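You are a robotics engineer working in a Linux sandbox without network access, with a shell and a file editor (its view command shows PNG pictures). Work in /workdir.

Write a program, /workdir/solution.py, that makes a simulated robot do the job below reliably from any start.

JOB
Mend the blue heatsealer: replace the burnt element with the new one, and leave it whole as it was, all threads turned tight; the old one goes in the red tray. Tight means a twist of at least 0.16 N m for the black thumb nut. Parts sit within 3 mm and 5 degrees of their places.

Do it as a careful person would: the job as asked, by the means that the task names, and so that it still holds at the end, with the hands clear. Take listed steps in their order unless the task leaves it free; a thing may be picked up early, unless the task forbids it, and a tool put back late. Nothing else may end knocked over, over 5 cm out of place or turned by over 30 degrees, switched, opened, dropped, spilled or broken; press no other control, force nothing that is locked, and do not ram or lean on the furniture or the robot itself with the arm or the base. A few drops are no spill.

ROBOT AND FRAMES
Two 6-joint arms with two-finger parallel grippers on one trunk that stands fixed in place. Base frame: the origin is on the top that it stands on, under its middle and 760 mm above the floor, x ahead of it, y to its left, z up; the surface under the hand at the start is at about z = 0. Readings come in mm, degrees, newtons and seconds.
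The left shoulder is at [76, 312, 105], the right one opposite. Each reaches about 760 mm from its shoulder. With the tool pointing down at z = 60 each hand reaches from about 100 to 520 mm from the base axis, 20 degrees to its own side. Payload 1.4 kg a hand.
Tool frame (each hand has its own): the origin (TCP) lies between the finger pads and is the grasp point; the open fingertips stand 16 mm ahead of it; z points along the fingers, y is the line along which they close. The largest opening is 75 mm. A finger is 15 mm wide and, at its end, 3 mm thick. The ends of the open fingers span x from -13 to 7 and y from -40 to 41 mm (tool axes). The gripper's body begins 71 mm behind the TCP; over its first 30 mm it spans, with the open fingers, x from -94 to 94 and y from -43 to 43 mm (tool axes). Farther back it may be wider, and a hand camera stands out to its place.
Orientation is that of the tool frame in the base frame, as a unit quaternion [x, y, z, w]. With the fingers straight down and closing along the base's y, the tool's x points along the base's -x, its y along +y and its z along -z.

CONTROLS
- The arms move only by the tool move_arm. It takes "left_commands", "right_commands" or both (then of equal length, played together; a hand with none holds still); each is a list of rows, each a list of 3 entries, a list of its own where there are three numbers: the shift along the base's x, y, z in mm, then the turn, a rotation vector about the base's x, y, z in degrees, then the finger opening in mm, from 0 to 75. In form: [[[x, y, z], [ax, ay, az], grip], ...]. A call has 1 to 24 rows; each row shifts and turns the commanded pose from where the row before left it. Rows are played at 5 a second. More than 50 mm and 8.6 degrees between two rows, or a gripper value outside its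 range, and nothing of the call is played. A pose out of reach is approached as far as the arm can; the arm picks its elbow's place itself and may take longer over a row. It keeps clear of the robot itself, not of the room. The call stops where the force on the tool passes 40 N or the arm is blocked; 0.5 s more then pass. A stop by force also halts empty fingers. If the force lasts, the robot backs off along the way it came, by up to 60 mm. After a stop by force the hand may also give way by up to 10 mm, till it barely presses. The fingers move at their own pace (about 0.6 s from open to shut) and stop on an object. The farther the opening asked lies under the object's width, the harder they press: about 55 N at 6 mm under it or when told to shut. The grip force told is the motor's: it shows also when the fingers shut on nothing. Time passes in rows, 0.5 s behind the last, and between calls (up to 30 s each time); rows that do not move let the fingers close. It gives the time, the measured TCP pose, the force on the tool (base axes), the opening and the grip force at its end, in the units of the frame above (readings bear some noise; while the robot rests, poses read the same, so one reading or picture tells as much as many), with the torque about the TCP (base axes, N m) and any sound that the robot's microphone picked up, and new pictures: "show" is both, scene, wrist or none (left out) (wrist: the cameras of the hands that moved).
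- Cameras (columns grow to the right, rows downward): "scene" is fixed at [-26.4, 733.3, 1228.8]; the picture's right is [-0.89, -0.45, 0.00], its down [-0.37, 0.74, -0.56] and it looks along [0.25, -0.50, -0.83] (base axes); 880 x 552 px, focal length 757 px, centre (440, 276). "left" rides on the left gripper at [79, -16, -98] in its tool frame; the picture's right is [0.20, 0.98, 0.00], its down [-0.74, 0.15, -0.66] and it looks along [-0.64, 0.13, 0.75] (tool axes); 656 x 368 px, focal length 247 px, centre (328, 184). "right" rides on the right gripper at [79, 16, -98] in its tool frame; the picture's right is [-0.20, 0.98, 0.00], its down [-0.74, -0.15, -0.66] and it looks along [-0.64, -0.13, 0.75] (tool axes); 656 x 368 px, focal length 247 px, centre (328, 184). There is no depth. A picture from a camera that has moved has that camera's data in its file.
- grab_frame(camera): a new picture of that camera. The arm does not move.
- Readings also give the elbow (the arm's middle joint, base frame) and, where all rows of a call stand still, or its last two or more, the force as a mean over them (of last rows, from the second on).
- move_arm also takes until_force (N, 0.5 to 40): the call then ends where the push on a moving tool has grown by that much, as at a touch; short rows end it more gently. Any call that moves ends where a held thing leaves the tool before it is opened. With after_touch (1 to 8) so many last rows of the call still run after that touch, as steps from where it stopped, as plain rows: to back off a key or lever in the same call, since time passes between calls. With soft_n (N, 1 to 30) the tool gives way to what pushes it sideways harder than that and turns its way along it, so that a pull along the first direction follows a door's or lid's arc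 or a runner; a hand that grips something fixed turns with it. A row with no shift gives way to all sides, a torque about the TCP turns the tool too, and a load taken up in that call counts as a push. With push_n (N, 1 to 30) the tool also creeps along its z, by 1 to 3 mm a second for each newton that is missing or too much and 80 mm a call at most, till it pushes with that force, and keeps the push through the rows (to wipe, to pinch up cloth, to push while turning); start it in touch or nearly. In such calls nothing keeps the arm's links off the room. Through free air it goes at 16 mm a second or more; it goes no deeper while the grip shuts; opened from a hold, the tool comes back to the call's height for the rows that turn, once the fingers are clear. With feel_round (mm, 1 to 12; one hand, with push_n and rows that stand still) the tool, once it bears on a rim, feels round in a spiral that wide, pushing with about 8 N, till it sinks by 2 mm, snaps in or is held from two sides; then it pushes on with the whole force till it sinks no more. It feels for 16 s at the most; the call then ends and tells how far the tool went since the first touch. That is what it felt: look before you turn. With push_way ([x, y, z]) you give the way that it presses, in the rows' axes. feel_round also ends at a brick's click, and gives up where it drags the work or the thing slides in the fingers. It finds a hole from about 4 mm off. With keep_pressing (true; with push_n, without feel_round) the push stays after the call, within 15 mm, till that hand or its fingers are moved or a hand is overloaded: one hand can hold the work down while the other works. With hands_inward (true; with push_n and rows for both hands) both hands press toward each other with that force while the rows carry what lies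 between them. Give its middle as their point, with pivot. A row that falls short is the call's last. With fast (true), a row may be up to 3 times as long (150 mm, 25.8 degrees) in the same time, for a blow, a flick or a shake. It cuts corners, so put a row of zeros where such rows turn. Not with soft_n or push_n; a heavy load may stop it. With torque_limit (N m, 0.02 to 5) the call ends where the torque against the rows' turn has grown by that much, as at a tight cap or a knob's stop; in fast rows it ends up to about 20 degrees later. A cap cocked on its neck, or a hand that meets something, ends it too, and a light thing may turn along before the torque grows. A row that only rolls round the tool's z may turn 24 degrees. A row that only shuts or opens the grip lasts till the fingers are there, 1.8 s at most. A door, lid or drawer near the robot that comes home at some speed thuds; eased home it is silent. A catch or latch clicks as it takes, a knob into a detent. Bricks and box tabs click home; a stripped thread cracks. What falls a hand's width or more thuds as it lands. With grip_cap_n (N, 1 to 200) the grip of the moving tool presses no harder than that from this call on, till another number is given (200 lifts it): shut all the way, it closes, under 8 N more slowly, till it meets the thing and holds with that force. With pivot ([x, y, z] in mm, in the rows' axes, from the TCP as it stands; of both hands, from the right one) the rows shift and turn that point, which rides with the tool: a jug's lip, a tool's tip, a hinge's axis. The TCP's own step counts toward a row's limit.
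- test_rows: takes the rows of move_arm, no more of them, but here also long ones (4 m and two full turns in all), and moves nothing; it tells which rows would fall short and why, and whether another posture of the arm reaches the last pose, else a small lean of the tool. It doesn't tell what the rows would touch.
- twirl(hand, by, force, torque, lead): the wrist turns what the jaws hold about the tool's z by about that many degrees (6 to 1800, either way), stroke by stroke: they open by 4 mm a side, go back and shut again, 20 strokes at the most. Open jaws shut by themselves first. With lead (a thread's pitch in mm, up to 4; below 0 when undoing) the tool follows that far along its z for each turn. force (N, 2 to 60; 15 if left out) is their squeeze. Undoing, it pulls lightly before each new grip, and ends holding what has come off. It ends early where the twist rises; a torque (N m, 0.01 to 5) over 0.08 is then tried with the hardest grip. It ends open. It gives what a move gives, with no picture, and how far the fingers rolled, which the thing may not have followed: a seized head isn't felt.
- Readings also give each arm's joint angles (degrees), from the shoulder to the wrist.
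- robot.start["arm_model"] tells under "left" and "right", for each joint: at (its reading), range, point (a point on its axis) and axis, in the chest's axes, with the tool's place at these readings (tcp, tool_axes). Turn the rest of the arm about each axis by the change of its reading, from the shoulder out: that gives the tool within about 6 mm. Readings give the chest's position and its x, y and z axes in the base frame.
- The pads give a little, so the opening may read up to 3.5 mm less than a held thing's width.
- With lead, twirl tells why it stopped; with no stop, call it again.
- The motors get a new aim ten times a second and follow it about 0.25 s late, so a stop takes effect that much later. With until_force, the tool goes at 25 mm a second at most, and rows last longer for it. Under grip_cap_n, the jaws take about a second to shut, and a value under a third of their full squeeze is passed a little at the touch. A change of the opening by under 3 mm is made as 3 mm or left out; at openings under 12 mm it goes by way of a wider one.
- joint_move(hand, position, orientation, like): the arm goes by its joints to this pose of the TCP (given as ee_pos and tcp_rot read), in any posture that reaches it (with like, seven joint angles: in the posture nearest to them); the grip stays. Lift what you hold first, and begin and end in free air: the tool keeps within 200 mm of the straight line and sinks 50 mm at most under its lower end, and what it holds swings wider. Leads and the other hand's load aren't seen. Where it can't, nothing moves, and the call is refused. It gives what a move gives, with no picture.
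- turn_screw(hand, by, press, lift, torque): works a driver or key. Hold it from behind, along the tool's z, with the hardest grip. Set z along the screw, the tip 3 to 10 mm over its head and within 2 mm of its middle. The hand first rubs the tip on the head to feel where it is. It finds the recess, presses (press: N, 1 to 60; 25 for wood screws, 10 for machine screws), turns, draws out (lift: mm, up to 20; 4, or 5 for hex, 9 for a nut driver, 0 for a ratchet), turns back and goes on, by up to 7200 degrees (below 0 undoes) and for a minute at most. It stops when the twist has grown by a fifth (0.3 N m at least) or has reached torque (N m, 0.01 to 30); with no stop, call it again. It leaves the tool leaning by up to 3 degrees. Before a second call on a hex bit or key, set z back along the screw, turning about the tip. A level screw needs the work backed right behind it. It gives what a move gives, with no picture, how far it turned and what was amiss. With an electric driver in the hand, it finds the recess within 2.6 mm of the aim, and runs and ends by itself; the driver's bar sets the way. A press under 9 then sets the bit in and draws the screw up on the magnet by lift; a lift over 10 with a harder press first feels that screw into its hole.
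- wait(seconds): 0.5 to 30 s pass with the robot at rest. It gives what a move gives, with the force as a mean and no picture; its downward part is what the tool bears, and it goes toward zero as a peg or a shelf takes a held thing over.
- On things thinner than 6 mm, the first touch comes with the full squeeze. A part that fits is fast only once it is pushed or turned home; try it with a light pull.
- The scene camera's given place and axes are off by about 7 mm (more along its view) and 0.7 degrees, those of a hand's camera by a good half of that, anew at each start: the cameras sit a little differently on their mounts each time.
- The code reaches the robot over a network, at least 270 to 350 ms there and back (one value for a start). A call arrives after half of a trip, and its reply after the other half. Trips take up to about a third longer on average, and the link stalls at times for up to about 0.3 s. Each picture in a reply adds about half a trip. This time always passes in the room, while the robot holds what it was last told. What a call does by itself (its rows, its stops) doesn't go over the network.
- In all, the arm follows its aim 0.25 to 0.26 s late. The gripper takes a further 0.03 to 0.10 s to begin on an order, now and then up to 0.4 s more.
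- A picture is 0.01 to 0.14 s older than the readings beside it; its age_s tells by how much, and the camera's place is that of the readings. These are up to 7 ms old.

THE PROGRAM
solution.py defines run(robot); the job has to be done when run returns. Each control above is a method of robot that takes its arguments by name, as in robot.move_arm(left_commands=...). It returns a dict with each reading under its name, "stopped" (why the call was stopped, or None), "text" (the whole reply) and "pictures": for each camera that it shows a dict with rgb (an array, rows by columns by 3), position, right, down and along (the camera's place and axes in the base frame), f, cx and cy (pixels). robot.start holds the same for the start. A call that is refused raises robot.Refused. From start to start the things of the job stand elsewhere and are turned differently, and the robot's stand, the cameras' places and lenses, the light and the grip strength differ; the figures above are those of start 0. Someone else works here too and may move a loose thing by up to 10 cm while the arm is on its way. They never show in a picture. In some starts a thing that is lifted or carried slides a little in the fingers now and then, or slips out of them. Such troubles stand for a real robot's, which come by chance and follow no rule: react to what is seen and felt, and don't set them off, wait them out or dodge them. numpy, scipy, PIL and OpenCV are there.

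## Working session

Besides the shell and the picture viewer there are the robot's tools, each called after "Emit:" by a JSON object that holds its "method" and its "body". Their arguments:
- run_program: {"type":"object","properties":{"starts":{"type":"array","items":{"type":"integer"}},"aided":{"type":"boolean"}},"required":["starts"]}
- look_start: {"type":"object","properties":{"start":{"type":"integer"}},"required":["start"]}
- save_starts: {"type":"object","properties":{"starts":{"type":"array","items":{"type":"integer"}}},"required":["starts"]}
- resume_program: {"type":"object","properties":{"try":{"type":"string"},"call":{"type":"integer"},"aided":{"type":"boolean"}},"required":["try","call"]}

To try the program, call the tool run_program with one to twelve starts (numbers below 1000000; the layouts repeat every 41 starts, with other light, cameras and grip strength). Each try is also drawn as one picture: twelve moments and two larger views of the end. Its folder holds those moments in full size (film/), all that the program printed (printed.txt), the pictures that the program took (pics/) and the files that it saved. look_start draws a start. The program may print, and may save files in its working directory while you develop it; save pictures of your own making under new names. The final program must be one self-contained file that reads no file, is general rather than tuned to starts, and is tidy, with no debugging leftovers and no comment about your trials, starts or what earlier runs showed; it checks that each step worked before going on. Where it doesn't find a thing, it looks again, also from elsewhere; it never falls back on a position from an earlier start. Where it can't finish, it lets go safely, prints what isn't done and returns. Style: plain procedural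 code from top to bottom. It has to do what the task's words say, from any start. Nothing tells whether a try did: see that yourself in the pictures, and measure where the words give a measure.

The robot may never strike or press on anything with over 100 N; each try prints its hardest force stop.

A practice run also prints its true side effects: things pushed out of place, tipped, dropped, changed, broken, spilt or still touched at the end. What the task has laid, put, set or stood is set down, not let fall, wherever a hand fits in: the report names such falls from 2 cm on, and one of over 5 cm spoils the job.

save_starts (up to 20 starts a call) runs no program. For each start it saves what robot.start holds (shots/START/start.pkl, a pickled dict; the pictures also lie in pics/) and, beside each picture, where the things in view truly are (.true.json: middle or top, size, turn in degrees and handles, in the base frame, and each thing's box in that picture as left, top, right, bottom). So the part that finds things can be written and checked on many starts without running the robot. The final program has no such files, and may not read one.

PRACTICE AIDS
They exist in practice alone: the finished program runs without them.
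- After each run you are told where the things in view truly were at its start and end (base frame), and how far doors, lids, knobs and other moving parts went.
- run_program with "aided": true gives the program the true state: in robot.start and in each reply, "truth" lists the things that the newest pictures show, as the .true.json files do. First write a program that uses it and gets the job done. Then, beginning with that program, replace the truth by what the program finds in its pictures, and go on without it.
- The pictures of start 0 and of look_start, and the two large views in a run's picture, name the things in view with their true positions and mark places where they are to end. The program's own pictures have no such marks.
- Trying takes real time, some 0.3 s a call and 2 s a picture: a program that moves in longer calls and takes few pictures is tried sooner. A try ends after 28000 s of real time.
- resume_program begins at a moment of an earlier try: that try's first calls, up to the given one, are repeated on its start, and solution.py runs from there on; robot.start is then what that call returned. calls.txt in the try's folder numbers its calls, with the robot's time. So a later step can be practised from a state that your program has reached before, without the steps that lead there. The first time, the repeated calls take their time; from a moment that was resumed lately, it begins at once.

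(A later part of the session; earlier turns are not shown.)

```bash
cd /workdir && cat src/d_arm.py src/e_plan.py
```

```text
# ---------------------------------------------------------------- arms
# A hand's joints are kept as its readings give them. The true tool pose is the read one plus an
# error that is learnt from the pictures as a Gaussian process over the joints.

JOINTS = [0, 1, 3, 4, 5, 6]
FRICTION_LAG = np.array([0.28, 0.72, 0.62, 0.35, 0.32, 0.42])
JOINT_PLAY, JOINT_ERROR, FOOT_ERROR = 0.15, 2.0, np.array([10, 10, 10, 1.2, 1.2, 1.2])
POSTURE = np.array([25.0, 25, 80, 70, 90, 0])
world = {}


def chain(arm, q):
    """The read tool pose at joints q, its rates by the joints, and a point on each joint's axis."""
    T, axes, points = pose(arm["chest"]), [], []
    for axis, point, turn in zip(arm["axes"], arm["points"], q - arm["zero"]):
        axes.append(T[:3, :3] @ axis)
        points.append(apply(T, point))
        T = T @ twist(np.r_[ORIGIN, axis * turn], point)
    T, axes, points = T @ arm["tool"], np.array(axes), np.array(points)
    return T, np.c_[np.radians(np.cross(axes, T[:3, 3] - points)), axes].T, points


def solve(arm, T, q):
    """Joints for a read pose, regardless of their limits; None where the arm is too short."""
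    for _ in range(30):
        at, rates, _ = chain(arm, q)
        miss = gap(T, at)
        if np.abs(miss).max() < 0.005:
            return q
        step = np.linalg.solve(rates.T @ rates + 1e-4 * np.eye(6), rates.T @ miss)
        q = q + step * min(1.0, 25 / np.abs(step).max())
    return None


def error_terms(arm, q, play):
    T, rates, _ = chain(arm, q)
    lever = np.radians(np.cross(np.eye(3), T[:3, 3] - arm["foot"])).T
    foot = np.block([[np.eye(3), lever], [np.zeros((3, 3)), np.eye(3)]]) * FOOT_ERROR
    tool = np.kron(np.diag([0.7, 0.3]), T[:3, :3])
    basis = np.c_[JOINT_ERROR * rates, foot, tool, 0.015 * rates * (q - POSTURE), 0.1 * rates * play]
    return {"q": q, "pose": T, "rates": rates, "basis": basis, "travel": arm["travel"] + np.abs(q - arm["q"])}


def error_kernel(a, b):
    joint = (0.12 ** 2 * np.exp(-((a["q"] - b["q"]) ** 2).sum() / 1800)
             + 0.08 ** 2 * np.exp(-np.abs(a["travel"] - b["travel"])))
    return a["basis"] @ b["basis"].T + (a["rates"] * joint) @ b["rates"].T


def arm_error(arm, q):
    terms = error_terms(arm, q, np.clip(arm["play"] + (q - arm["q"]) / JOINT_PLAY, -1, 1))
    return sum((error_kernel(terms, seen) @ seen["weight"] for seen in arm["seen"]), np.zeros(6)), terms


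def true_pose(arm, q=None):
    error, terms = arm_error(arm, arm["q"] if q is None else q)
    return twist(error, terms["pose"][:3, 3]) @ terms["pose"]


def learn(arm, T, cov):
    """Take in that the tool truly is at pose T now."""
    new = error_terms(arm, arm["q"], arm["play"])
    new.update(error=gap(T, new["pose"]), noise=cov + np.diag([0.1] * 3 + [0.05] * 3) ** 2)
    seen = arm["seen"] = arm["seen"][:8] + arm["seen"][8:][-40:] + [new]
    K = np.block([[error_kernel(a, b) + (a["noise"] if a is b else 0) for b in seen] for a in seen])
    arm["inverse"] = np.linalg.inv(K)
    for one, weight in zip(seen, (arm["inverse"] @ np.concatenate([s["error"] for s in seen])).reshape(-1, 6)):
        one["weight"] = weight


def doubt(arm):
    """Standard deviations of the tool's true pose."""
    terms = error_terms(arm, arm["q"], arm["play"])
    known = np.hstack([np.zeros((6, 0))] + [error_kernel(terms, seen) for seen in arm["seen"]])
    return np.sqrt(np.diag(error_kernel(terms, terms) - known @ arm["inverse"] @ known.T))


def bearing(arm, point):
    return np.degrees(np.arctan2(point[1] - arm["foot"][1], point[0] - arm["foot"][0]))


def joints_for(arm, T, margin=1.5, rounds=3):
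    """Joint readings at which the tool truly is at pose T; None if that is out of reach."""
    way, sense = bearing(arm, T[:3, 3]), np.sign(arm["axes"][0, 2])
    heading = np.degrees(np.arctan2(-T[0, 1], T[1, 1]))
    q = solve(arm, T, np.r_[sense * way, POSTURE[1:5], sense * wrap(way - heading)])
    for _ in range(rounds):
        if q is None:
            return None
        error = arm_error(arm, q)[0]
        q = solve(arm, pose(T[:3, 3] - error[:3], rot(-error[3:]) @ T[:3, :3]), q)
    if q is None or (q < arm["range"][:, 0] + margin).any() or (q > arm["range"][:, 1] - margin).any():
        return None
    return q


def take_readings(reply):
    for arm in world["arms"].values():
        hand = arm["hand"]
        T = pose(reply[hand + "_ee_pos"], Rotation.from_quat(reply[hand + "_tcp_rot"]).as_matrix())
        q = solve(arm, T, np.array(reply[hand + "_joint angles"])[JOINTS])
        step = q - arm.get("q", q)
        arm.update(q=q, opening=reply[hand + "_opening"], force=np.array(reply[hand + "_contact_force"]),
                   torque=np.array(reply[hand + "_torque"]), squeeze=reply[hand + "_grip_force"],
                   play=np.clip(arm["play"] + step / JOINT_PLAY, -1, 1), travel=arm["travel"] + np.abs(step))


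def set_up(robot):
    world.clear()
    world.update(robot=robot, arms={}, poses={}, near={}, fallen=set(), jammed=set(), refuted=[], fixtures=[], turns={},
                 busy=None, fitted=["burnt element", "cover", "frame", "end nut", "hinge nut"])
    for hand in ("left", "right"):
        model, chest = robot.start["arm_model"][hand], np.array(robot.start["chest position"])
        axes, points = unit(np.array(model["axis"])[JOINTS]), np.array(model["point"])[JOINTS]
        tool = pose(model["tcp"], Rotation.from_matrix(np.array(model["tool_axes"]).T).as_matrix())
        world["arms"][hand] = {
            "hand": hand, "chest": chest, "axes": axes, "points": points, "tool": tool, "foot": chest + points[0],
            "zero": np.array(model["at"])[JOINTS], "range": np.array(model["range"])[JOINTS], "seen": [],
            "play": np.zeros(6), "travel": np.zeros(6), "sag": np.zeros(6), "mount": mount_pose(hand, np.zeros(6)),
            "inverse": np.zeros((0, 0)), "barred": [], "grip": 75.0, "held": None, "hold": None}
    take_readings(robot.start)
    for arm in world["arms"].values():
        aim_here(arm)


def aim_here(arm):
    arm.update(command=arm["q"], aim=chain(arm, arm["q"])[0])


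def send(arm, commands, grip=None, **options):
    """Play one row for each set of joint commands."""
    commands = np.clip(commands, arm["range"][:, 0] + 0.6, arm["range"][:, 1] - 0.6)
    grip = float(arm["grip"] if grip is None else grip)
    for first in range(0, len(commands), 24):
        rows, aim = [], arm["aim"]
        for command in commands[first:first + 24]:
            step = gap(chain(arm, command)[0], aim).round(1)
            aim = twist(step, aim[:3, 3]) @ aim
            rows.append([step[:3].tolist(), step[3:].tolist(), grip])
        reply = world["robot"].move_arm(**{arm["hand"] + "_commands": rows}, **options)
        take_readings(reply)
        arm.update(command=command, aim=aim, grip=grip)
        short = "out of reach" in reply["text"]
        if reply["stopped"] or short:
            aim_here(arm)
        check_hold(arm, reply["stopped"] or "")
        if short and np.abs(command - arm["q"]).max() > 6:
            arm["barred"].append(commands[-1])
            raise Trouble("the %s hand fell short" % arm["hand"])
        if reply["stopped"]:
            break
    return reply


def check_hold(arm, stop):
    name = arm["held"]
    if name:
        note(name, true_pose(arm) @ arm["hold"])
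        if "left the tool" in stop or arm["opening"] < arm["width"] - 5:
            arm["held"] = None
            world["fallen"].add(name)
            forget(name)
            raise Trouble("the %s slipped out of the fingers" % name)


def lead(arm, stops, last, pace, turn):
    """Commands from last through the joint stops, leading by what friction holds each joint back."""
    commands, lag = [], last - stops[0]
    for start, stop in zip(stops, stops[1:]):
        way = stop - start
        lag = np.where(np.abs(way) > 0.1, arm["sag"] + np.sign(way) * FRICTION_LAG * np.minimum(0.5 + np.abs(way), 0.9), lag)
        move = chain(arm, (start + stop) / 2)[1] @ (stop + lag - last)
        count = int(1 + max(np.linalg.norm(move[:3]) / pace, np.linalg.norm(move[3:]) / turn))
        commands += list(np.linspace(last, stop + lag, count + 1)[1:])
        last = commands[-1]
    return commands


def drive(arm, stops, pace=35.0, free=True, **options):
    """Go through the joint stops. A move through free air also shows how far the joints sag."""
    stops = [arm["q"], *stops]
    reply = send(arm, lead(arm, stops, arm["command"], pace, min(7.0, pace / 3)), **options)
    if reply["stopped"]:
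        arm["barred"].append(stops[-1])
        raise Trouble("the %s arm was stopped on its way" % arm["hand"])
    if free:
        moved = np.abs(stops[-1] - stops[-2]) > 1
        arm["sag"] = np.clip(arm["sag"] + 0.25 * moved * np.clip(stops[-1] - arm["q"], -1, 1), -1.5, 1.5)
    return reply


def hand_pose(place, heading, pitch=0.0):
    """Fingers down, the camera looking toward heading; pitch leans the fingers toward heading."""
    return pose(place, rot(EZ * heading) @ rot(-EY * pitch) @ np.diag([-1.0, 1, -1]))


def reach(arm, T, margin=1.5):
    q = joints_for(arm, T, margin)
    if q is None:
        raise Trouble("the %s hand cannot reach where it has to" % arm["hand"])
    return q


def go(arm, *poses, **options):
    return drive(arm, [reach(arm, T) for T in poses], **options)


def rise(arm, height):
    """Lift the hand as far as the arm reaches; it leans a little if the wrist comes to its stop."""
    stops = [arm["q"]] + [joints_for(arm, raised(true_pose(arm), up), -20) for up in np.linspace(0, height, 8)]
    drive(arm, [q for q in stops if q is not None][-1:], pace=12, free=False)


def settle(arm, T, within=0.5, height=1.0, points=ORIGIN[None], rounds=25):
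    """Creep to pose T until the given points of the tool are within so many mm of their places."""
    for _ in range(rounds):
        miss = apply(true_pose(arm), points) - apply(T, points)
        if np.linalg.norm(miss[:, :2], axis=1).max() < within and np.abs(miss[:, 2]).max() < height:
            return True
        way, lag = reach(arm, T) - arm["q"], arm["command"] - arm["q"] - arm["sag"]
        slack = (np.abs(way) > 0.06) & (lag * np.sign(way) < 0.6 * FRICTION_LAG)
        lag = np.where(slack, 0.6 * FRICTION_LAG * np.sign(way), np.clip(lag, -2 * FRICTION_LAG, 2 * FRICTION_LAG))
        send(arm, [arm["q"] + arm["sag"] + lag + 0.7 * np.clip(way, -2, 2)])
    return False


def set_grip(arm, opening):
    return send(arm, [arm["command"]], opening)


def snapshot(arm):
    return send(arm, [arm["command"]], show="wrist")["pictures"][arm["hand"]]


def look(arm):
    view = make_view(snapshot(arm), true_pose(arm) @ arm["mount"])
    view["mask"] = finger_mask(arm["hand"], view, arm["mount"], arm["opening"])
    return view


# ---------------------------------------------------------------- keeping clear

RAISED_ARM = pose((169.6, 0, 72), rot(-EY * 58))
SEALER_BULK = [(np.eye(4), solid) for solid in (
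    box(164, 40, 0, DECK, 31.5), box(20, 31, 0, 102, 174), box(11, 6, 19, 42, -78, 46), box(2, 2, 0, 72, PIN_X),
    box(2, 2, 0, 72, -PIN_X), box(3, 3, 0, 78, STUD_X), box(3, 3, 0, 78, -STUD_X))]
SEALER_BULK += [(RAISED_ARM, solid) for solid in (
    box(151, 19, -12, 12, 151), box(93, 6, 0, 23, 179), box(45, 26, -31, -12, 272))]
LEAFLET = pose((0, -85, 0), rot(EX * 30)), box(280, 100, 0, 320, 20, -100)
TABLE_RAIL = np.eye(4), box(200, 600, 0, 30, -705)
ROBOT_BULK = [box(125, 60, 0, 1500, -65)] + [solid for s in (-1, 1) for solid in (
    box(62, 62, 0, 150, 70, s * 300), box(50, 100, 0, 40, 60, s * 300))]
FINGER_BALLS = 20


def room_at(points, skip=()):
    """The distance from each point to the nearest known thing, but for those named in skip."""
    poses = world["poses"]
    bulk = [(np.eye(4), solid) for solid in ROBOT_BULK] + [(T, solid) for name, T, solid in world["fixtures"] if name not in skip]
    for name in all_but(*skip):
        if name == "sealer":
            bulk += [(poses[name] @ T, solid) for T, solid in SEALER_BULK + [TABLE_RAIL] + [LEAFLET] * ("leaflet" not in skip)]
        else:
            bulk += [(poses[name], solid) for solid in SHAPES[name]["solids"]]
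    room = points[..., 2] + 1000 * ("table" in skip)
    rows = points.reshape(-1, 3).T.astype(np.float32)
    for T, (_, low, high) in bulk:
        T = inv(T @ pose((low + high) / 2)).astype(np.float32)
        beyond = np.abs(T[:3, :3] @ rows + T[:3, 3:]) - np.float32((high - low) / 2)[:, None]
        distance = np.sqrt((np.maximum(beyond, 0) ** 2).sum(0)) + np.minimum(beyond.max(0), 0)
        room = np.minimum(room, distance.reshape(room.shape))
    return room


def hand_balls(hand, opening):
    """Balls (x, y, z, radius) in the tool frame that cover the gripper and its camera."""
    half = opening / 2
    balls = [(x, s * (half + y), z, r) for s in (-1, 1) for x, y, z, r in
             ((0, 2, 9, 7), (-1, 2, -9, 9), (-16, 1, -12, 9), (-2, 5, -28, 11), (-25, 3, -29, 12), (-2, 11, -45, 12),
              (-36, 7, -46, 16), (-5, 12, -62, 16), (-42, 12, -64, 17), (-78, 12, -66, 16))]
    balls += [(x, y, -85, 17) for x in (-80, -44, -8) for y in (-29, 0, 29)]
    balls += [(-44, 0, z, 31) for z in (-115, -145, -175)] + [(25, 8, -100, 10), (55, 13, -103, 10), (86, 17, -106, 19)]
    return np.array(balls, float) * (1, 1 if hand == "right" else -1, 1, 1)


def arm_balls(arm, Q, opening):
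    """Centres and radii of balls that cover the arm from its fingers back, for each row of joints in Q."""
    weights = sum((seen["basis"][:, :12].T @ seen["weight"] for seen in arm["seen"]), np.zeros(12))
    T, links = twist(weights[6:] * FOOT_ERROR, arm["foot"]) @ pose(arm["chest"]), []
    for axis, point, turns in zip(arm["axes"], arm["points"], (Q + JOINT_ERROR * weights[:6] - arm["zero"]).T):
        step = np.tile(np.eye(4), (len(Q), 1, 1))
        step[:, :3, :3] = Rotation.from_rotvec(np.outer(turns, axis), degrees=True).as_matrix()
        step[:, :3, 3] = point - step[:, :3, :3] @ point
        T = T @ step
        links.append(T)
    _, shoulder, elbow, wrist, motor, roll = arm["points"]
    bend = elbow + 60 * rot(-76 * arm["axes"][2]) @ unit(wrist - elbow)
    outward = arm["axes"][4] * np.sign((motor - roll) @ arm["axes"][4])
    hand = hand_balls(arm["hand"], opening)
    covers = ((5, apply(arm["tool"], hand[:, :3]), hand[:, 3]),
              (3, [motor, motor + 35 * outward], [34, 34]),
              (2, np.linspace(bend, wrist, 8), [42] + [33] * 6 + [42]),
              (1, np.linspace(shoulder, elbow, 4)[2:], [36, 50]))
    centres = [np.einsum("mij,nj->mni", links[link][:, :3], np.c_[points, np.ones(len(points))]) for link, points, _ in covers]
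    return np.concatenate(centres, 1).astype(np.float32), np.concatenate([radii for _, _, radii in covers])


def clearances(arm, Q, opening=None, skip=()):
    """For each row of joints, the room between each ball of the arm and the nearest obstacle."""
    centres, radii = arm_balls(arm, Q, opening or arm["opening"])
    other = world["arms"]["left" if arm["hand"] == "right" else "right"]
    far, sizes = arm_balls(other, other["q"][None], other["opening"])
    room = (cdist(centres.reshape(-1, 3), far[0]) - sizes).min(1).reshape(len(Q), -1) + 1000 * ("other arm" in skip)
    return np.minimum(room, room_at(centres, [arm["held"], *skip])) - radii


def usable(arm, tools, opening, skip=(), least=(-2, 6)):
    """Whether the hand can take these poses, with the least room at its fingers and elsewhere."""
    stops = []
    for T in tools:
        stops.append(joints_for(arm, T, 3))
        if stops[-1] is None or any(np.abs(stops[-1] - q).max() < 4 for q in arm["barred"]):
            return False
    room = clearances(arm, np.array(stops), opening, skip)
    return room[:, :FINGER_BALLS].min() > least[0] and room[:, FINGER_BALLS:].min() > least[1]


def path_costs(arm, knots, count):
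    """Cost and least room of paths through joint knots: short and roomy is cheap."""
    share = (np.arange(count)[:, None] + 0.5) / count
    ways = np.diff(knots, axis=1)
    room = clearances(arm, (knots[:, :-1, None] + ways[:, :, None] * share).reshape(-1, 6))
    room = room.reshape(*ways.shape[:2], count, -1)
    lengths = np.linalg.norm(ways * (6, 6, 5, 3, 3, 2), axis=2)
    crowding = np.exp(-np.maximum(room, -30) / 7).sum(3).mean(2)
    return (lengths * (1 + 15 * crowding) + 0.002 * lengths ** 2).sum(1), room.min((1, 2, 3))


def plan(arm, goal):
    """Joint stops that lead to the goal with room to spare."""
    straight = np.linspace(arm["q"], goal, 5)
    ends = clearances(arm, straight[[0, -1]]).min()
    if path_costs(arm, straight[None], 16)[1][0] >= min(ends - 1, 30):
        return [goal]
    rng, found = np.random.default_rng(0), []
    for attempt in range(6):
        best = straight[None]
        for scatter in np.geomspace(18 + 4 * attempt, 1.5, 12):
            knots = best[rng.integers(len(best), size=100)]
            shifts = rng.normal(size=(100, 3, 6)) * 0.6 + rng.normal(size=(100, 1, 6)) * 0.8
            knots[:, 1:-1] += scatter * shifts * (1, 1, 1, 1, 0.5, 2) * (rng.random((100, 1, 6)) < 0.6)
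            knots[:, 1:-1] = np.clip(knots[:, 1:-1], arm["range"][:, 0] + 3, arm["range"][:, 1] - 3)
            knots[:, 1:-1, 4] = np.clip(knots[:, 1:-1, 4], 50, 130)
            knots = np.r_[best, knots]
            best = knots[np.argsort(path_costs(arm, knots, 7)[0])[:6]]
        cost, room = path_costs(arm, best[:1], 40)
        if room[0] >= min(ends - 2, 12):
            found.append((cost[0], best[0]))
            if len(found) == 2 or room[0] >= min(ends - 1, 25):
                break
    if not found:
        raise Trouble("the %s arm finds no free way" % arm["hand"])
    return list(min(found, key=lambda one: one[0])[1][1:])


def travel(arm, T, **options):
    drive(arm, plan(arm, reach(arm, T)), **options)


def level_way(arm, start, goal, detour):
    """The length and the poses, all at height zero, of a way for the held part."""
    ends = []
    for T in (start, goal):
        tool = T @ inv(arm["hold"])
        heading = wrap(yaw_of(tool) + 180 - bearing(arm, tool[:3, 3])) + bearing(arm, tool[:3, 3])
        ends.append(np.r_[T[:2, 3], heading, rotvec(hand_pose(ORIGIN, heading)[:3, :3].T @ tool[:3, :3])])
    way, track = ends[1] - ends[0], []
    length = np.linalg.norm(way[:2]) + np.linalg.norm(detour) + 1.5 * np.linalg.norm(way[2:])
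    for share in np.linspace(0, 1, int(length / 11) + 3):
        x, y, heading, *lean = ends[0] + share * way
        place = np.r_[(x, y) + np.sin(np.pi * share) * detour, 0]
        track.append(hand_pose(place, heading) @ pose(ORIGIN, rot(lean) @ arm["hold"][:3, :3]))
    return length, np.array(track)


def low_way(arm, start, goal, detour):
    """Cost and poses of a way for the held part that runs as low as the things under it allow."""
    name, (length, track) = arm["held"], level_way(arm, start, goal, detour)
    hand, skin = hand_balls(arm["hand"], arm["opening"]), SHAPES[name]["skin"]
    points, radii = np.r_[skin, apply(inv(arm["hold"]), hand[:, :3])], np.r_[np.zeros(len(skin)), hand[:, 3]]
    heights = np.arange(0, 141, 4.0)
    spots = points @ track[:, :3, :3].transpose(0, 2, 1) + track[:, None, :3, 3]
    room = (room_at(spots[:, None] + heights[:, None, None] * EZ, [name]) - radii).min(2)
    room[0, heights < start[2, 3]] = room[-1, heights < goal[2, 3]] = -99
    lifts = np.pad((room >= np.minimum(11, room.max(1) - 0.5)[:, None]).argmax(1), 1, "edge")
    lifts = np.max([lifts[:-2], lifts[1:-1], lifts[2:]], 0)
    tight = np.maximum(11 - room[np.arange(len(lifts)), lifts], 0)
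    cost = length + 0.15 * heights[lifts].sum() + 10 * (tight ** 2).sum() + 5000 * (tight.max() > 8)
    return cost, [raised(T, height) for T, height in zip(track, heights[lifts])]


def carry(arm, goal):
    """Carry the held part to a little above the goal."""
    start, grip = true_pose(arm) @ arm["hold"], inv(arm["hold"])
    detours = [np.zeros(2)] + [size * rot(EZ * angle)[:2, 0] for size in (45, 100) for angle in range(0, 360, 60)]
    for cost, way in sorted((low_way(arm, start, goal, detour) for detour in detours), key=lambda one: one[0]):
        stops = [joints_for(arm, T @ grip) for T in way]
        stops = [q for q in stops[:2] if q is not None] + stops[2:]
        if cost < 5000 and all(q is not None for q in stops) and clearances(arm, np.array(stops)).min() > 2:
            return drive(arm, stops, pace=16)
    raise Trouble("there is no free way for the %s" % arm["held"])
```

```bash
cd /workdir && cat src/e_see.py
```

```text
# ---------------------------------------------------------------- seeing the things
# world["poses"] holds the things whose poses are known, world["near"] where each was last, and
# world["fitted"] the parts that sit on the sealer.

def note(name, T):
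    world["poses"][name] = world["near"][name] = T


def forget(name):
    world["poses"].pop(name, None)
    if name in world["fitted"]:
        world["fitted"].remove(name)


def items(names):
    return [(SHAPES[name], world["poses"][name]) for name in names]


def all_but(*names):
    return [name for name in world["poses"] if name not in names]


def seat_of(name):
    return world["poses"]["sealer"] @ SEATS[name]


def underside(name, up):
    """In a part whose direction up points upward: the pose of the middle of the side that it lies on."""
    half = (SHAPES[name]["high"] - SHAPES[name]["low"]) / 2
    R = rot(EX * 90 * np.round(np.arctan2(-up[1], up[2]) * 2 / np.pi) * (name not in NUTS))
    return pose(EZ * half[2], R) @ pose(-EZ * (np.abs(R[:, 2]) @ half))


def place_sealer(T):
    """Note the sealer, standing level, with what is fitted to it."""
    T = flat(*T[:2, 3], 0, yaw_of(T))
    move = T @ inv(world["poses"].get("sealer", np.eye(4)))
    for name in world["fitted"]:
        note(name, move @ world["poses"].get(name, SEATS[name]))
    note("sealer", T)


def search_sealer(view, near, reach):
    """The sealer's pose as this view has it, or None."""
    parts = [(SHAPES[name], SEATS.get(name, np.eye(4))) for name in ["sealer"] + world["fitted"]]
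    edges = np.concatenate([np.c_[apply(T, form["edges"][:, :3]), form["edges"][:, 3:]] for form, T in parts])
    whole, hits = dict(SHAPES["sealer"], edges=edges, covers=parts), []
    guesses = scatter(view, near, reach, [0], (0, 180))
    for T in search(view, whole, guesses, np.array([1.5, 1, 0.5, 0.2, 0.15, 0.5])):
        found = fit(view, [(form, T @ at) for form, at in parts], T[:3, 3], [8, 8, 8, 2.5, 2.5, 2.5], tries=2)
        if found["share"] > 0.68 and found["count"] > 200:
            hits.append((found["score"], found["move"] @ T))
    return max(hits, key=lambda hit: hit[0])[1] if hits else None


def match_sealer(view, tool, spread):
    shown = ["sealer"] + world["fitted"]
    return fit(view, items(shown), tool[:3, 3], spread, items(all_but(*shown)), 1 + int(spread[:3].max() / 3))


def sight_sealer(arm, view):
    """Correct the arm's error, and the view, by the sealer. Tells whether it was seen."""
    tool, sealer = true_pose(arm), world["poses"]["sealer"]
    spread = np.minimum(1.2 * doubt(arm) + np.repeat([1.0, 0.3], 3), np.repeat([12, 3], 3))
    found = match_sealer(view, tool, spread)
    least = 50 if arm["seen"] else 200
    if found["share"] < 0.68 and in_picture(view, apply(sealer, grid((-100, 0, 100), [0], [DECK]))).sum() > 1:
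        seen = search_sealer(view, sealer[:3, 3], 130)
        if seen is None:
            return False
        if len(arm["seen"]) > 3 and np.linalg.norm(gap(seen, sealer)[:2]) > 8:
            place_sealer(seen)
        else:
            tool = sealer @ inv(seen) @ tool
        found = match_sealer(dict(view, pose=tool @ arm["mount"]), tool, np.minimum(spread, np.repeat([3, 1], 3)))
    if found["share"] < 0.68 or found["count"] < least:
        return False
    learn(arm, inv(found["move"]) @ tool, found["cov"])
    view["pose"] = true_pose(arm) @ arm["mount"]
    return True


def sight_held(arm, view):
    """Measure how the held part lies in the fingers. A swivel too small to be sure of is left out."""
    name, tool = arm["held"], true_pose(arm)
    T, pads, others = tool @ arm["hold"], apply(inv(arm["hold"]), 12 * EZ), items(all_but(name))
    found = fit_part(view, name, T, [8, 1.2, 5, 1.5, 8, 0.6], others, pads, 3)
    if abs(found["twist"][4]) < (5 if name in NUTS else 2 if "element" in name else 0.7):
        found = fit_part(view, name, T, [6, 1.2, 4, 1.5, 0.05, 0.6], others, pads, 3)
    if found["share"] > 0.6:
        arm["hold"] = inv(tool) @ found["pose"]
    note(name, tool @ arm["hold"])


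def sight(arm):
    view = look(arm)
    view["sealer"] = sight_sealer(arm, view)
    if arm["held"]:
        sight_held(arm, view)
    return view


def marks_at(name, T):
    """The marks of a part at pose T. A toppled element has those of its body on the face that is up."""
    form = SHAPES[name]
    if "element" not in name or tilt_of(T) < 60:
        return {tint: apply(T, marks) for tint, marks in form["marks"].items()}
    side = underside(name, T[2, :3])
    top = T @ side @ pose(EZ * (np.abs(side[:3, 2]) @ (form["high"] - form["low"])))
    return {tint: apply(top, marks * EX) for tint, marks in form["marks"].items() if tint != "dark"}


def seen_tints(view, name, T):
    """For each tint of the part, how well those of its marks that nothing hides have it."""
    values = {}
    for tint, points in marks_at(name, T).items():
        seen = in_picture(view, points) & ~hidden(points + 3 * EZ, view["pose"][:3, 3], items(all_but(name)))
        values[tint] = np.r_[0, tint_maps(view)[tint][pixels_of(view, apply(inv(view["pose"]), points[seen]))]]
    return values


def convincing(view, name, found, share, count):
    return (found["share"] > share and found["count"] > (20 if name in NUTS else count)
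            and np.mean([values.mean() for values in seen_tints(view, name, found["pose"]).values()]) > 0.15)


def check_part(view, name, wide=1.0):
    """Measure a part near where it should be. Tells whether it is there."""
    spread = np.array([3, 3, 1.5, 1.5, 1.5, 1] if name in NUTS else [3, 3, 1.5, 1.5, 1, 1.5]) * wide
    found = fit_part(view, name, world["poses"][name], spread, items(all_but(name)), tries=2)
    there = convincing(view, name, found, 0.62 if name in NUTS else 0.72, 40)
    if there:
        note(name, found["pose"])
    return there


def striped(view, T):
    """Whether a ribbon runs along the upper face of an element at pose T; its underside is plain."""
    points = apply(T, grid(range(-76, 77, 4), (-4, 0, 4), [7.4])).reshape(3, -1, 3)
    u = project(view, points[:, in_picture(view, points).all(0)]).astype(np.float32)
    if u.shape[1] < 8:
        return True
    a, b, c = cv2.remap(view["image"], u[..., 0], u[..., 1], cv2.INTER_LINEAR).mean(2)
    return np.percentile(np.maximum(np.minimum(a, c) - b, b - np.maximum(a, c)) / b, 80) > 0.045


def tell_side(view, name):
    """See in a close view which side of a fallen long part is up."""
    T, finds = world["poses"][name], []
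    ups = [EZ, -EZ] + [np.copysign(EY, T[2, 1])] * ("element" in name)
    guesses = [T @ underside(name, T[2, :3]) @ inv(underside(name, up)) for up in ups]
    for guess in guesses + [T @ pose(2.5 * EZ, rot(180 * EX))] * (name in WIDE):
        spread = np.kron(np.eye(2), np.abs(underside(name, guess[2, :3])[:3, :3])) @ (4, 4, 1.5, 1.5, 1, 1.5)
        found = fit_part(view, name, guess, spread, items(all_but(name)), tries=2)
        sunk = -room_at(apply(found["pose"], SHAPES[name]["edges"][:, :3]), [name, "leaflet"]).min()
        finds.append((found["score"] + 0.03 * abs(guess[2, 2]) - 0.03 * max(sunk - 3, 0), found["pose"]))
    T = max(finds, key=lambda one: one[0])[1]
    if "element" in name and abs(T[2, 2]) > 0.7:
        T = T @ underside(name, T[2, :3])
        T = T if striped(view, T) else T @ underside(name, -EZ)
    note(name, T)


def toppled(name, guesses, rolls):
    """The level guesses, each rolled by one of these angles; the upright ones lie aslant on top of something."""
    rng, count = np.random.default_rng(0), len(guesses)
    half = (SHAPES[name]["high"] - SHAPES[name]["low"]) / 2
    roll = rng.choice(rolls, count)
    pitch = rng.uniform(0, 35, count) * (rng.random(count) < 0.5) * rng.random(count) * (roll == 0)
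    x, y, _ = apply(inv(world["poses"]["sealer"]), guesses[:, :3, 3]).T
    ground = DECK * ((np.abs(y) < 42) & (np.abs(x - 25) < 160)) + rng.uniform(0, 20, count) * (rng.random(count) < 0.6)
    lie = np.tile(np.eye(4), (count, 1, 1))
    lie[:, :3, :3] = Rotation.from_euler("xy", np.c_[roll, pitch], degrees=True).as_matrix()
    lie[:, 2, 3] = ground * (roll == 0) + np.abs(lie[:, 2, :3]) @ half - guesses[:, 2, 3]
    return guesses @ lie @ pose(-EZ * half[2])


def like_a_nut(view, name, T):
    """Whether there is something black and colourless at pose T, other than the dial or the second nut."""
    eye, tints = view["pose"][:3, 3], seen_tints(view, name, T)
    others = [apply(world["poses"][other], 8 * EZ) for other in all_but(name) if other in NUTS]
    beside = np.cross([apply(world["poses"]["sealer"], DIAL), *others] - eye, unit(apply(T, 8 * EZ) - eye))
    return (np.percentile(tints["black"], 80) > 0.4 and np.percentile(tints["plain"], 65) > 0.8
            and np.linalg.norm(beside, axis=1).min() > 12 and (tilt_of(T) < 35 or T[2, 3] < 25))


def plausible(name, T):
    """Whether the part could rest there: on something, not in it, and not where it was sought in vain."""
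    place = T[:3, 3]
    twins = [world["poses"][other][:3, 3] for other in all_but(name) if other.split()[-1] == name.split()[-1]]
    tried = [spot for sought, spot in world["refuted"] if sought == name and np.linalg.norm(spot - place) < 15]
    room = room_at(apply(T, SHAPES[name]["skin"]), [name, "leaflet"]).min()
    middle = room_at(apply(T, EZ[None] * SHAPES[name]["high"][2] / 2), [name, "leaflet"] + list(SEATS))[0]
    resting = -9 < room < 9 or name == "new element" and abs(room - REST_TOP) < 5
    if name in WIDE and 0.5 < abs(T[2, 1]) < 0.99 and free_round(name, T) > 4:
        return False
    return (resting and middle > -4 and len(tried) < 2 and all(np.linalg.norm((twin - place)[:2]) > 15 for twin in twins)
            and min(np.linalg.norm(place - arm["foot"]) for arm in world["arms"].values()) < 640)


def search_tray(view, guesses):
    """Lay the tray's outline over the red in the view. Tells whether the two agree."""
    red, last, rng = tint_maps(view)["red"], world["near"]["tray"], np.random.default_rng(0)

    def covered(T, swell=1.0):
        corners = project(view, apply(T, TRAY_HULL * swell)).round().astype(np.int32)
        values = red[cv2.fillConvexPoly(np.zeros(red.shape, np.uint8), cv2.convexHull(corners), 1) > 0]
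        return np.array([values.sum(), np.count_nonzero(values)])

    def worth(T):
        return covered(T)[0] * (1 - 0.001 * min(np.linalg.norm((T - last)[:3, 3]), 50))

    best = [last, *guesses[np.argsort(-tint_scores(view, SHAPES["tray"], guesses))[:100]]]
    for size in np.geomspace(30, 0.5, 12):
        best = sorted(best, key=worth, reverse=True)[:8]
        best += [T @ flat(*rng.normal(size=4) * size * (1, 0.3, 0, 0.25)) for T in best for _ in range(10)]
    inside = covered(best[0])
    around = covered(best[0], (1.2, 1.5, 1)) - inside
    there = inside[0] > max(0.5 * inside[1], 2000) and around[0] < -0.7 * around[1]
    if there:
        note("tray", best[0])
    return there


def candidates(view, name, guesses):
    """Rough poses of the part in the view, each with the spread of its fit."""
    form, fallen, rough = SHAPES[name], name in world["fallen"], []
    for up in [EZ] + [-EZ] * (fallen and name not in NUTS) + [EY] * (fallen and "element" in name):
        side = underside(name, up)
        axes = np.kron(np.eye(2), np.abs(side[:3, :3]))
        lying = search(view, form, guesses @ inv(side), axes @ (1.5, 1, 0.1, 0.05, 0.03, 0.6))
        rough += [(T, axes @ (5, 4, 0.7, 0.5, 0.3, 3)) for T in lying]
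    if fallen:
        pitch = 2 if name in NUTS else 0.5
        rolls = [0, 0, 180] + [42, 90, 90] * (name in NUTS) + [90] * ("element" in name)
        for some in [guesses] + [scatter(view, T[:3, 3], 16, [0])[:6000] for T in lying[:2] if name in NUTS]:
            tipped = search(view, form, toppled(name, some, rolls), np.array([1.5, 1, 0.7, 1.5, pitch, 0.6]))
            rough += [(T, np.array([5, 4, 5, 6, 2 + 2 * pitch, 3])) for T in tipped]
    if fallen and name in WIDE:
        leaning = search(view, form, toppled(name, guesses, range(50, 91, 5)), np.array([1.5, 0.7, 1, 3, 0.6, 0.1]))
        rough += [(T, np.array([5, 3, 4, 8, 3, 1])) for T in leaning]
    return rough


def search_part(view, name, radius, centre=None):
    """Search the view for a thing around the centre, or where it was last. Tells whether it was found."""
    heights = [0, REST_TOP] if name == "new element" else [0, TRAY_FLOOR] if name == "burnt element" else [0]
    guesses = scatter(view, world["near"][name][:3, 3] if centre is None else centre, radius, heights)
    if name == "tray":
        return len(guesses) > 200 and search_tray(view, guesses)
    hits = []
    for T, spread in candidates(view, name, guesses):
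        found = fit_part(view, name, T, spread, items(all_but(name)), tries=2)
        T = found["pose"]
        if (convincing(view, name, found, 0.72, len(SHAPES[name]["edges"]) / 5.5) and plausible(name, T)
                and (name not in NUTS or like_a_nut(view, name, T))):
            hits.append((found["score"] + 0.05 * (spread.min() < 1) + 0.1 * np.log(found["count"]), T))
    if hits:
        note(name, max(hits, key=lambda hit: hit[0])[1])
    return bool(hits)


def refute(name):
    world["refuted"].append((name, world["poses"][name][:3, 3]))
    forget(name)


def keep_track(view):
    """Follow the loose things in view that someone has moved."""
    for name in all_but("sealer", *world["fitted"], *[arm["held"] for arm in world["arms"].values()]):
        T = world["poses"][name]
        close = np.linalg.norm((T - view["pose"])[:3, 3]) < 400
        if close and in_picture(view, apply(T, SHAPES[name]["skin"])).mean() > 0.6:
            if name == "tray" or fit_part(view, name, T, [3, 3, 2, 1, 1, 1.5], items(all_but(name)))["share"] < 0.45:
                search_part(view, name, 130)
```

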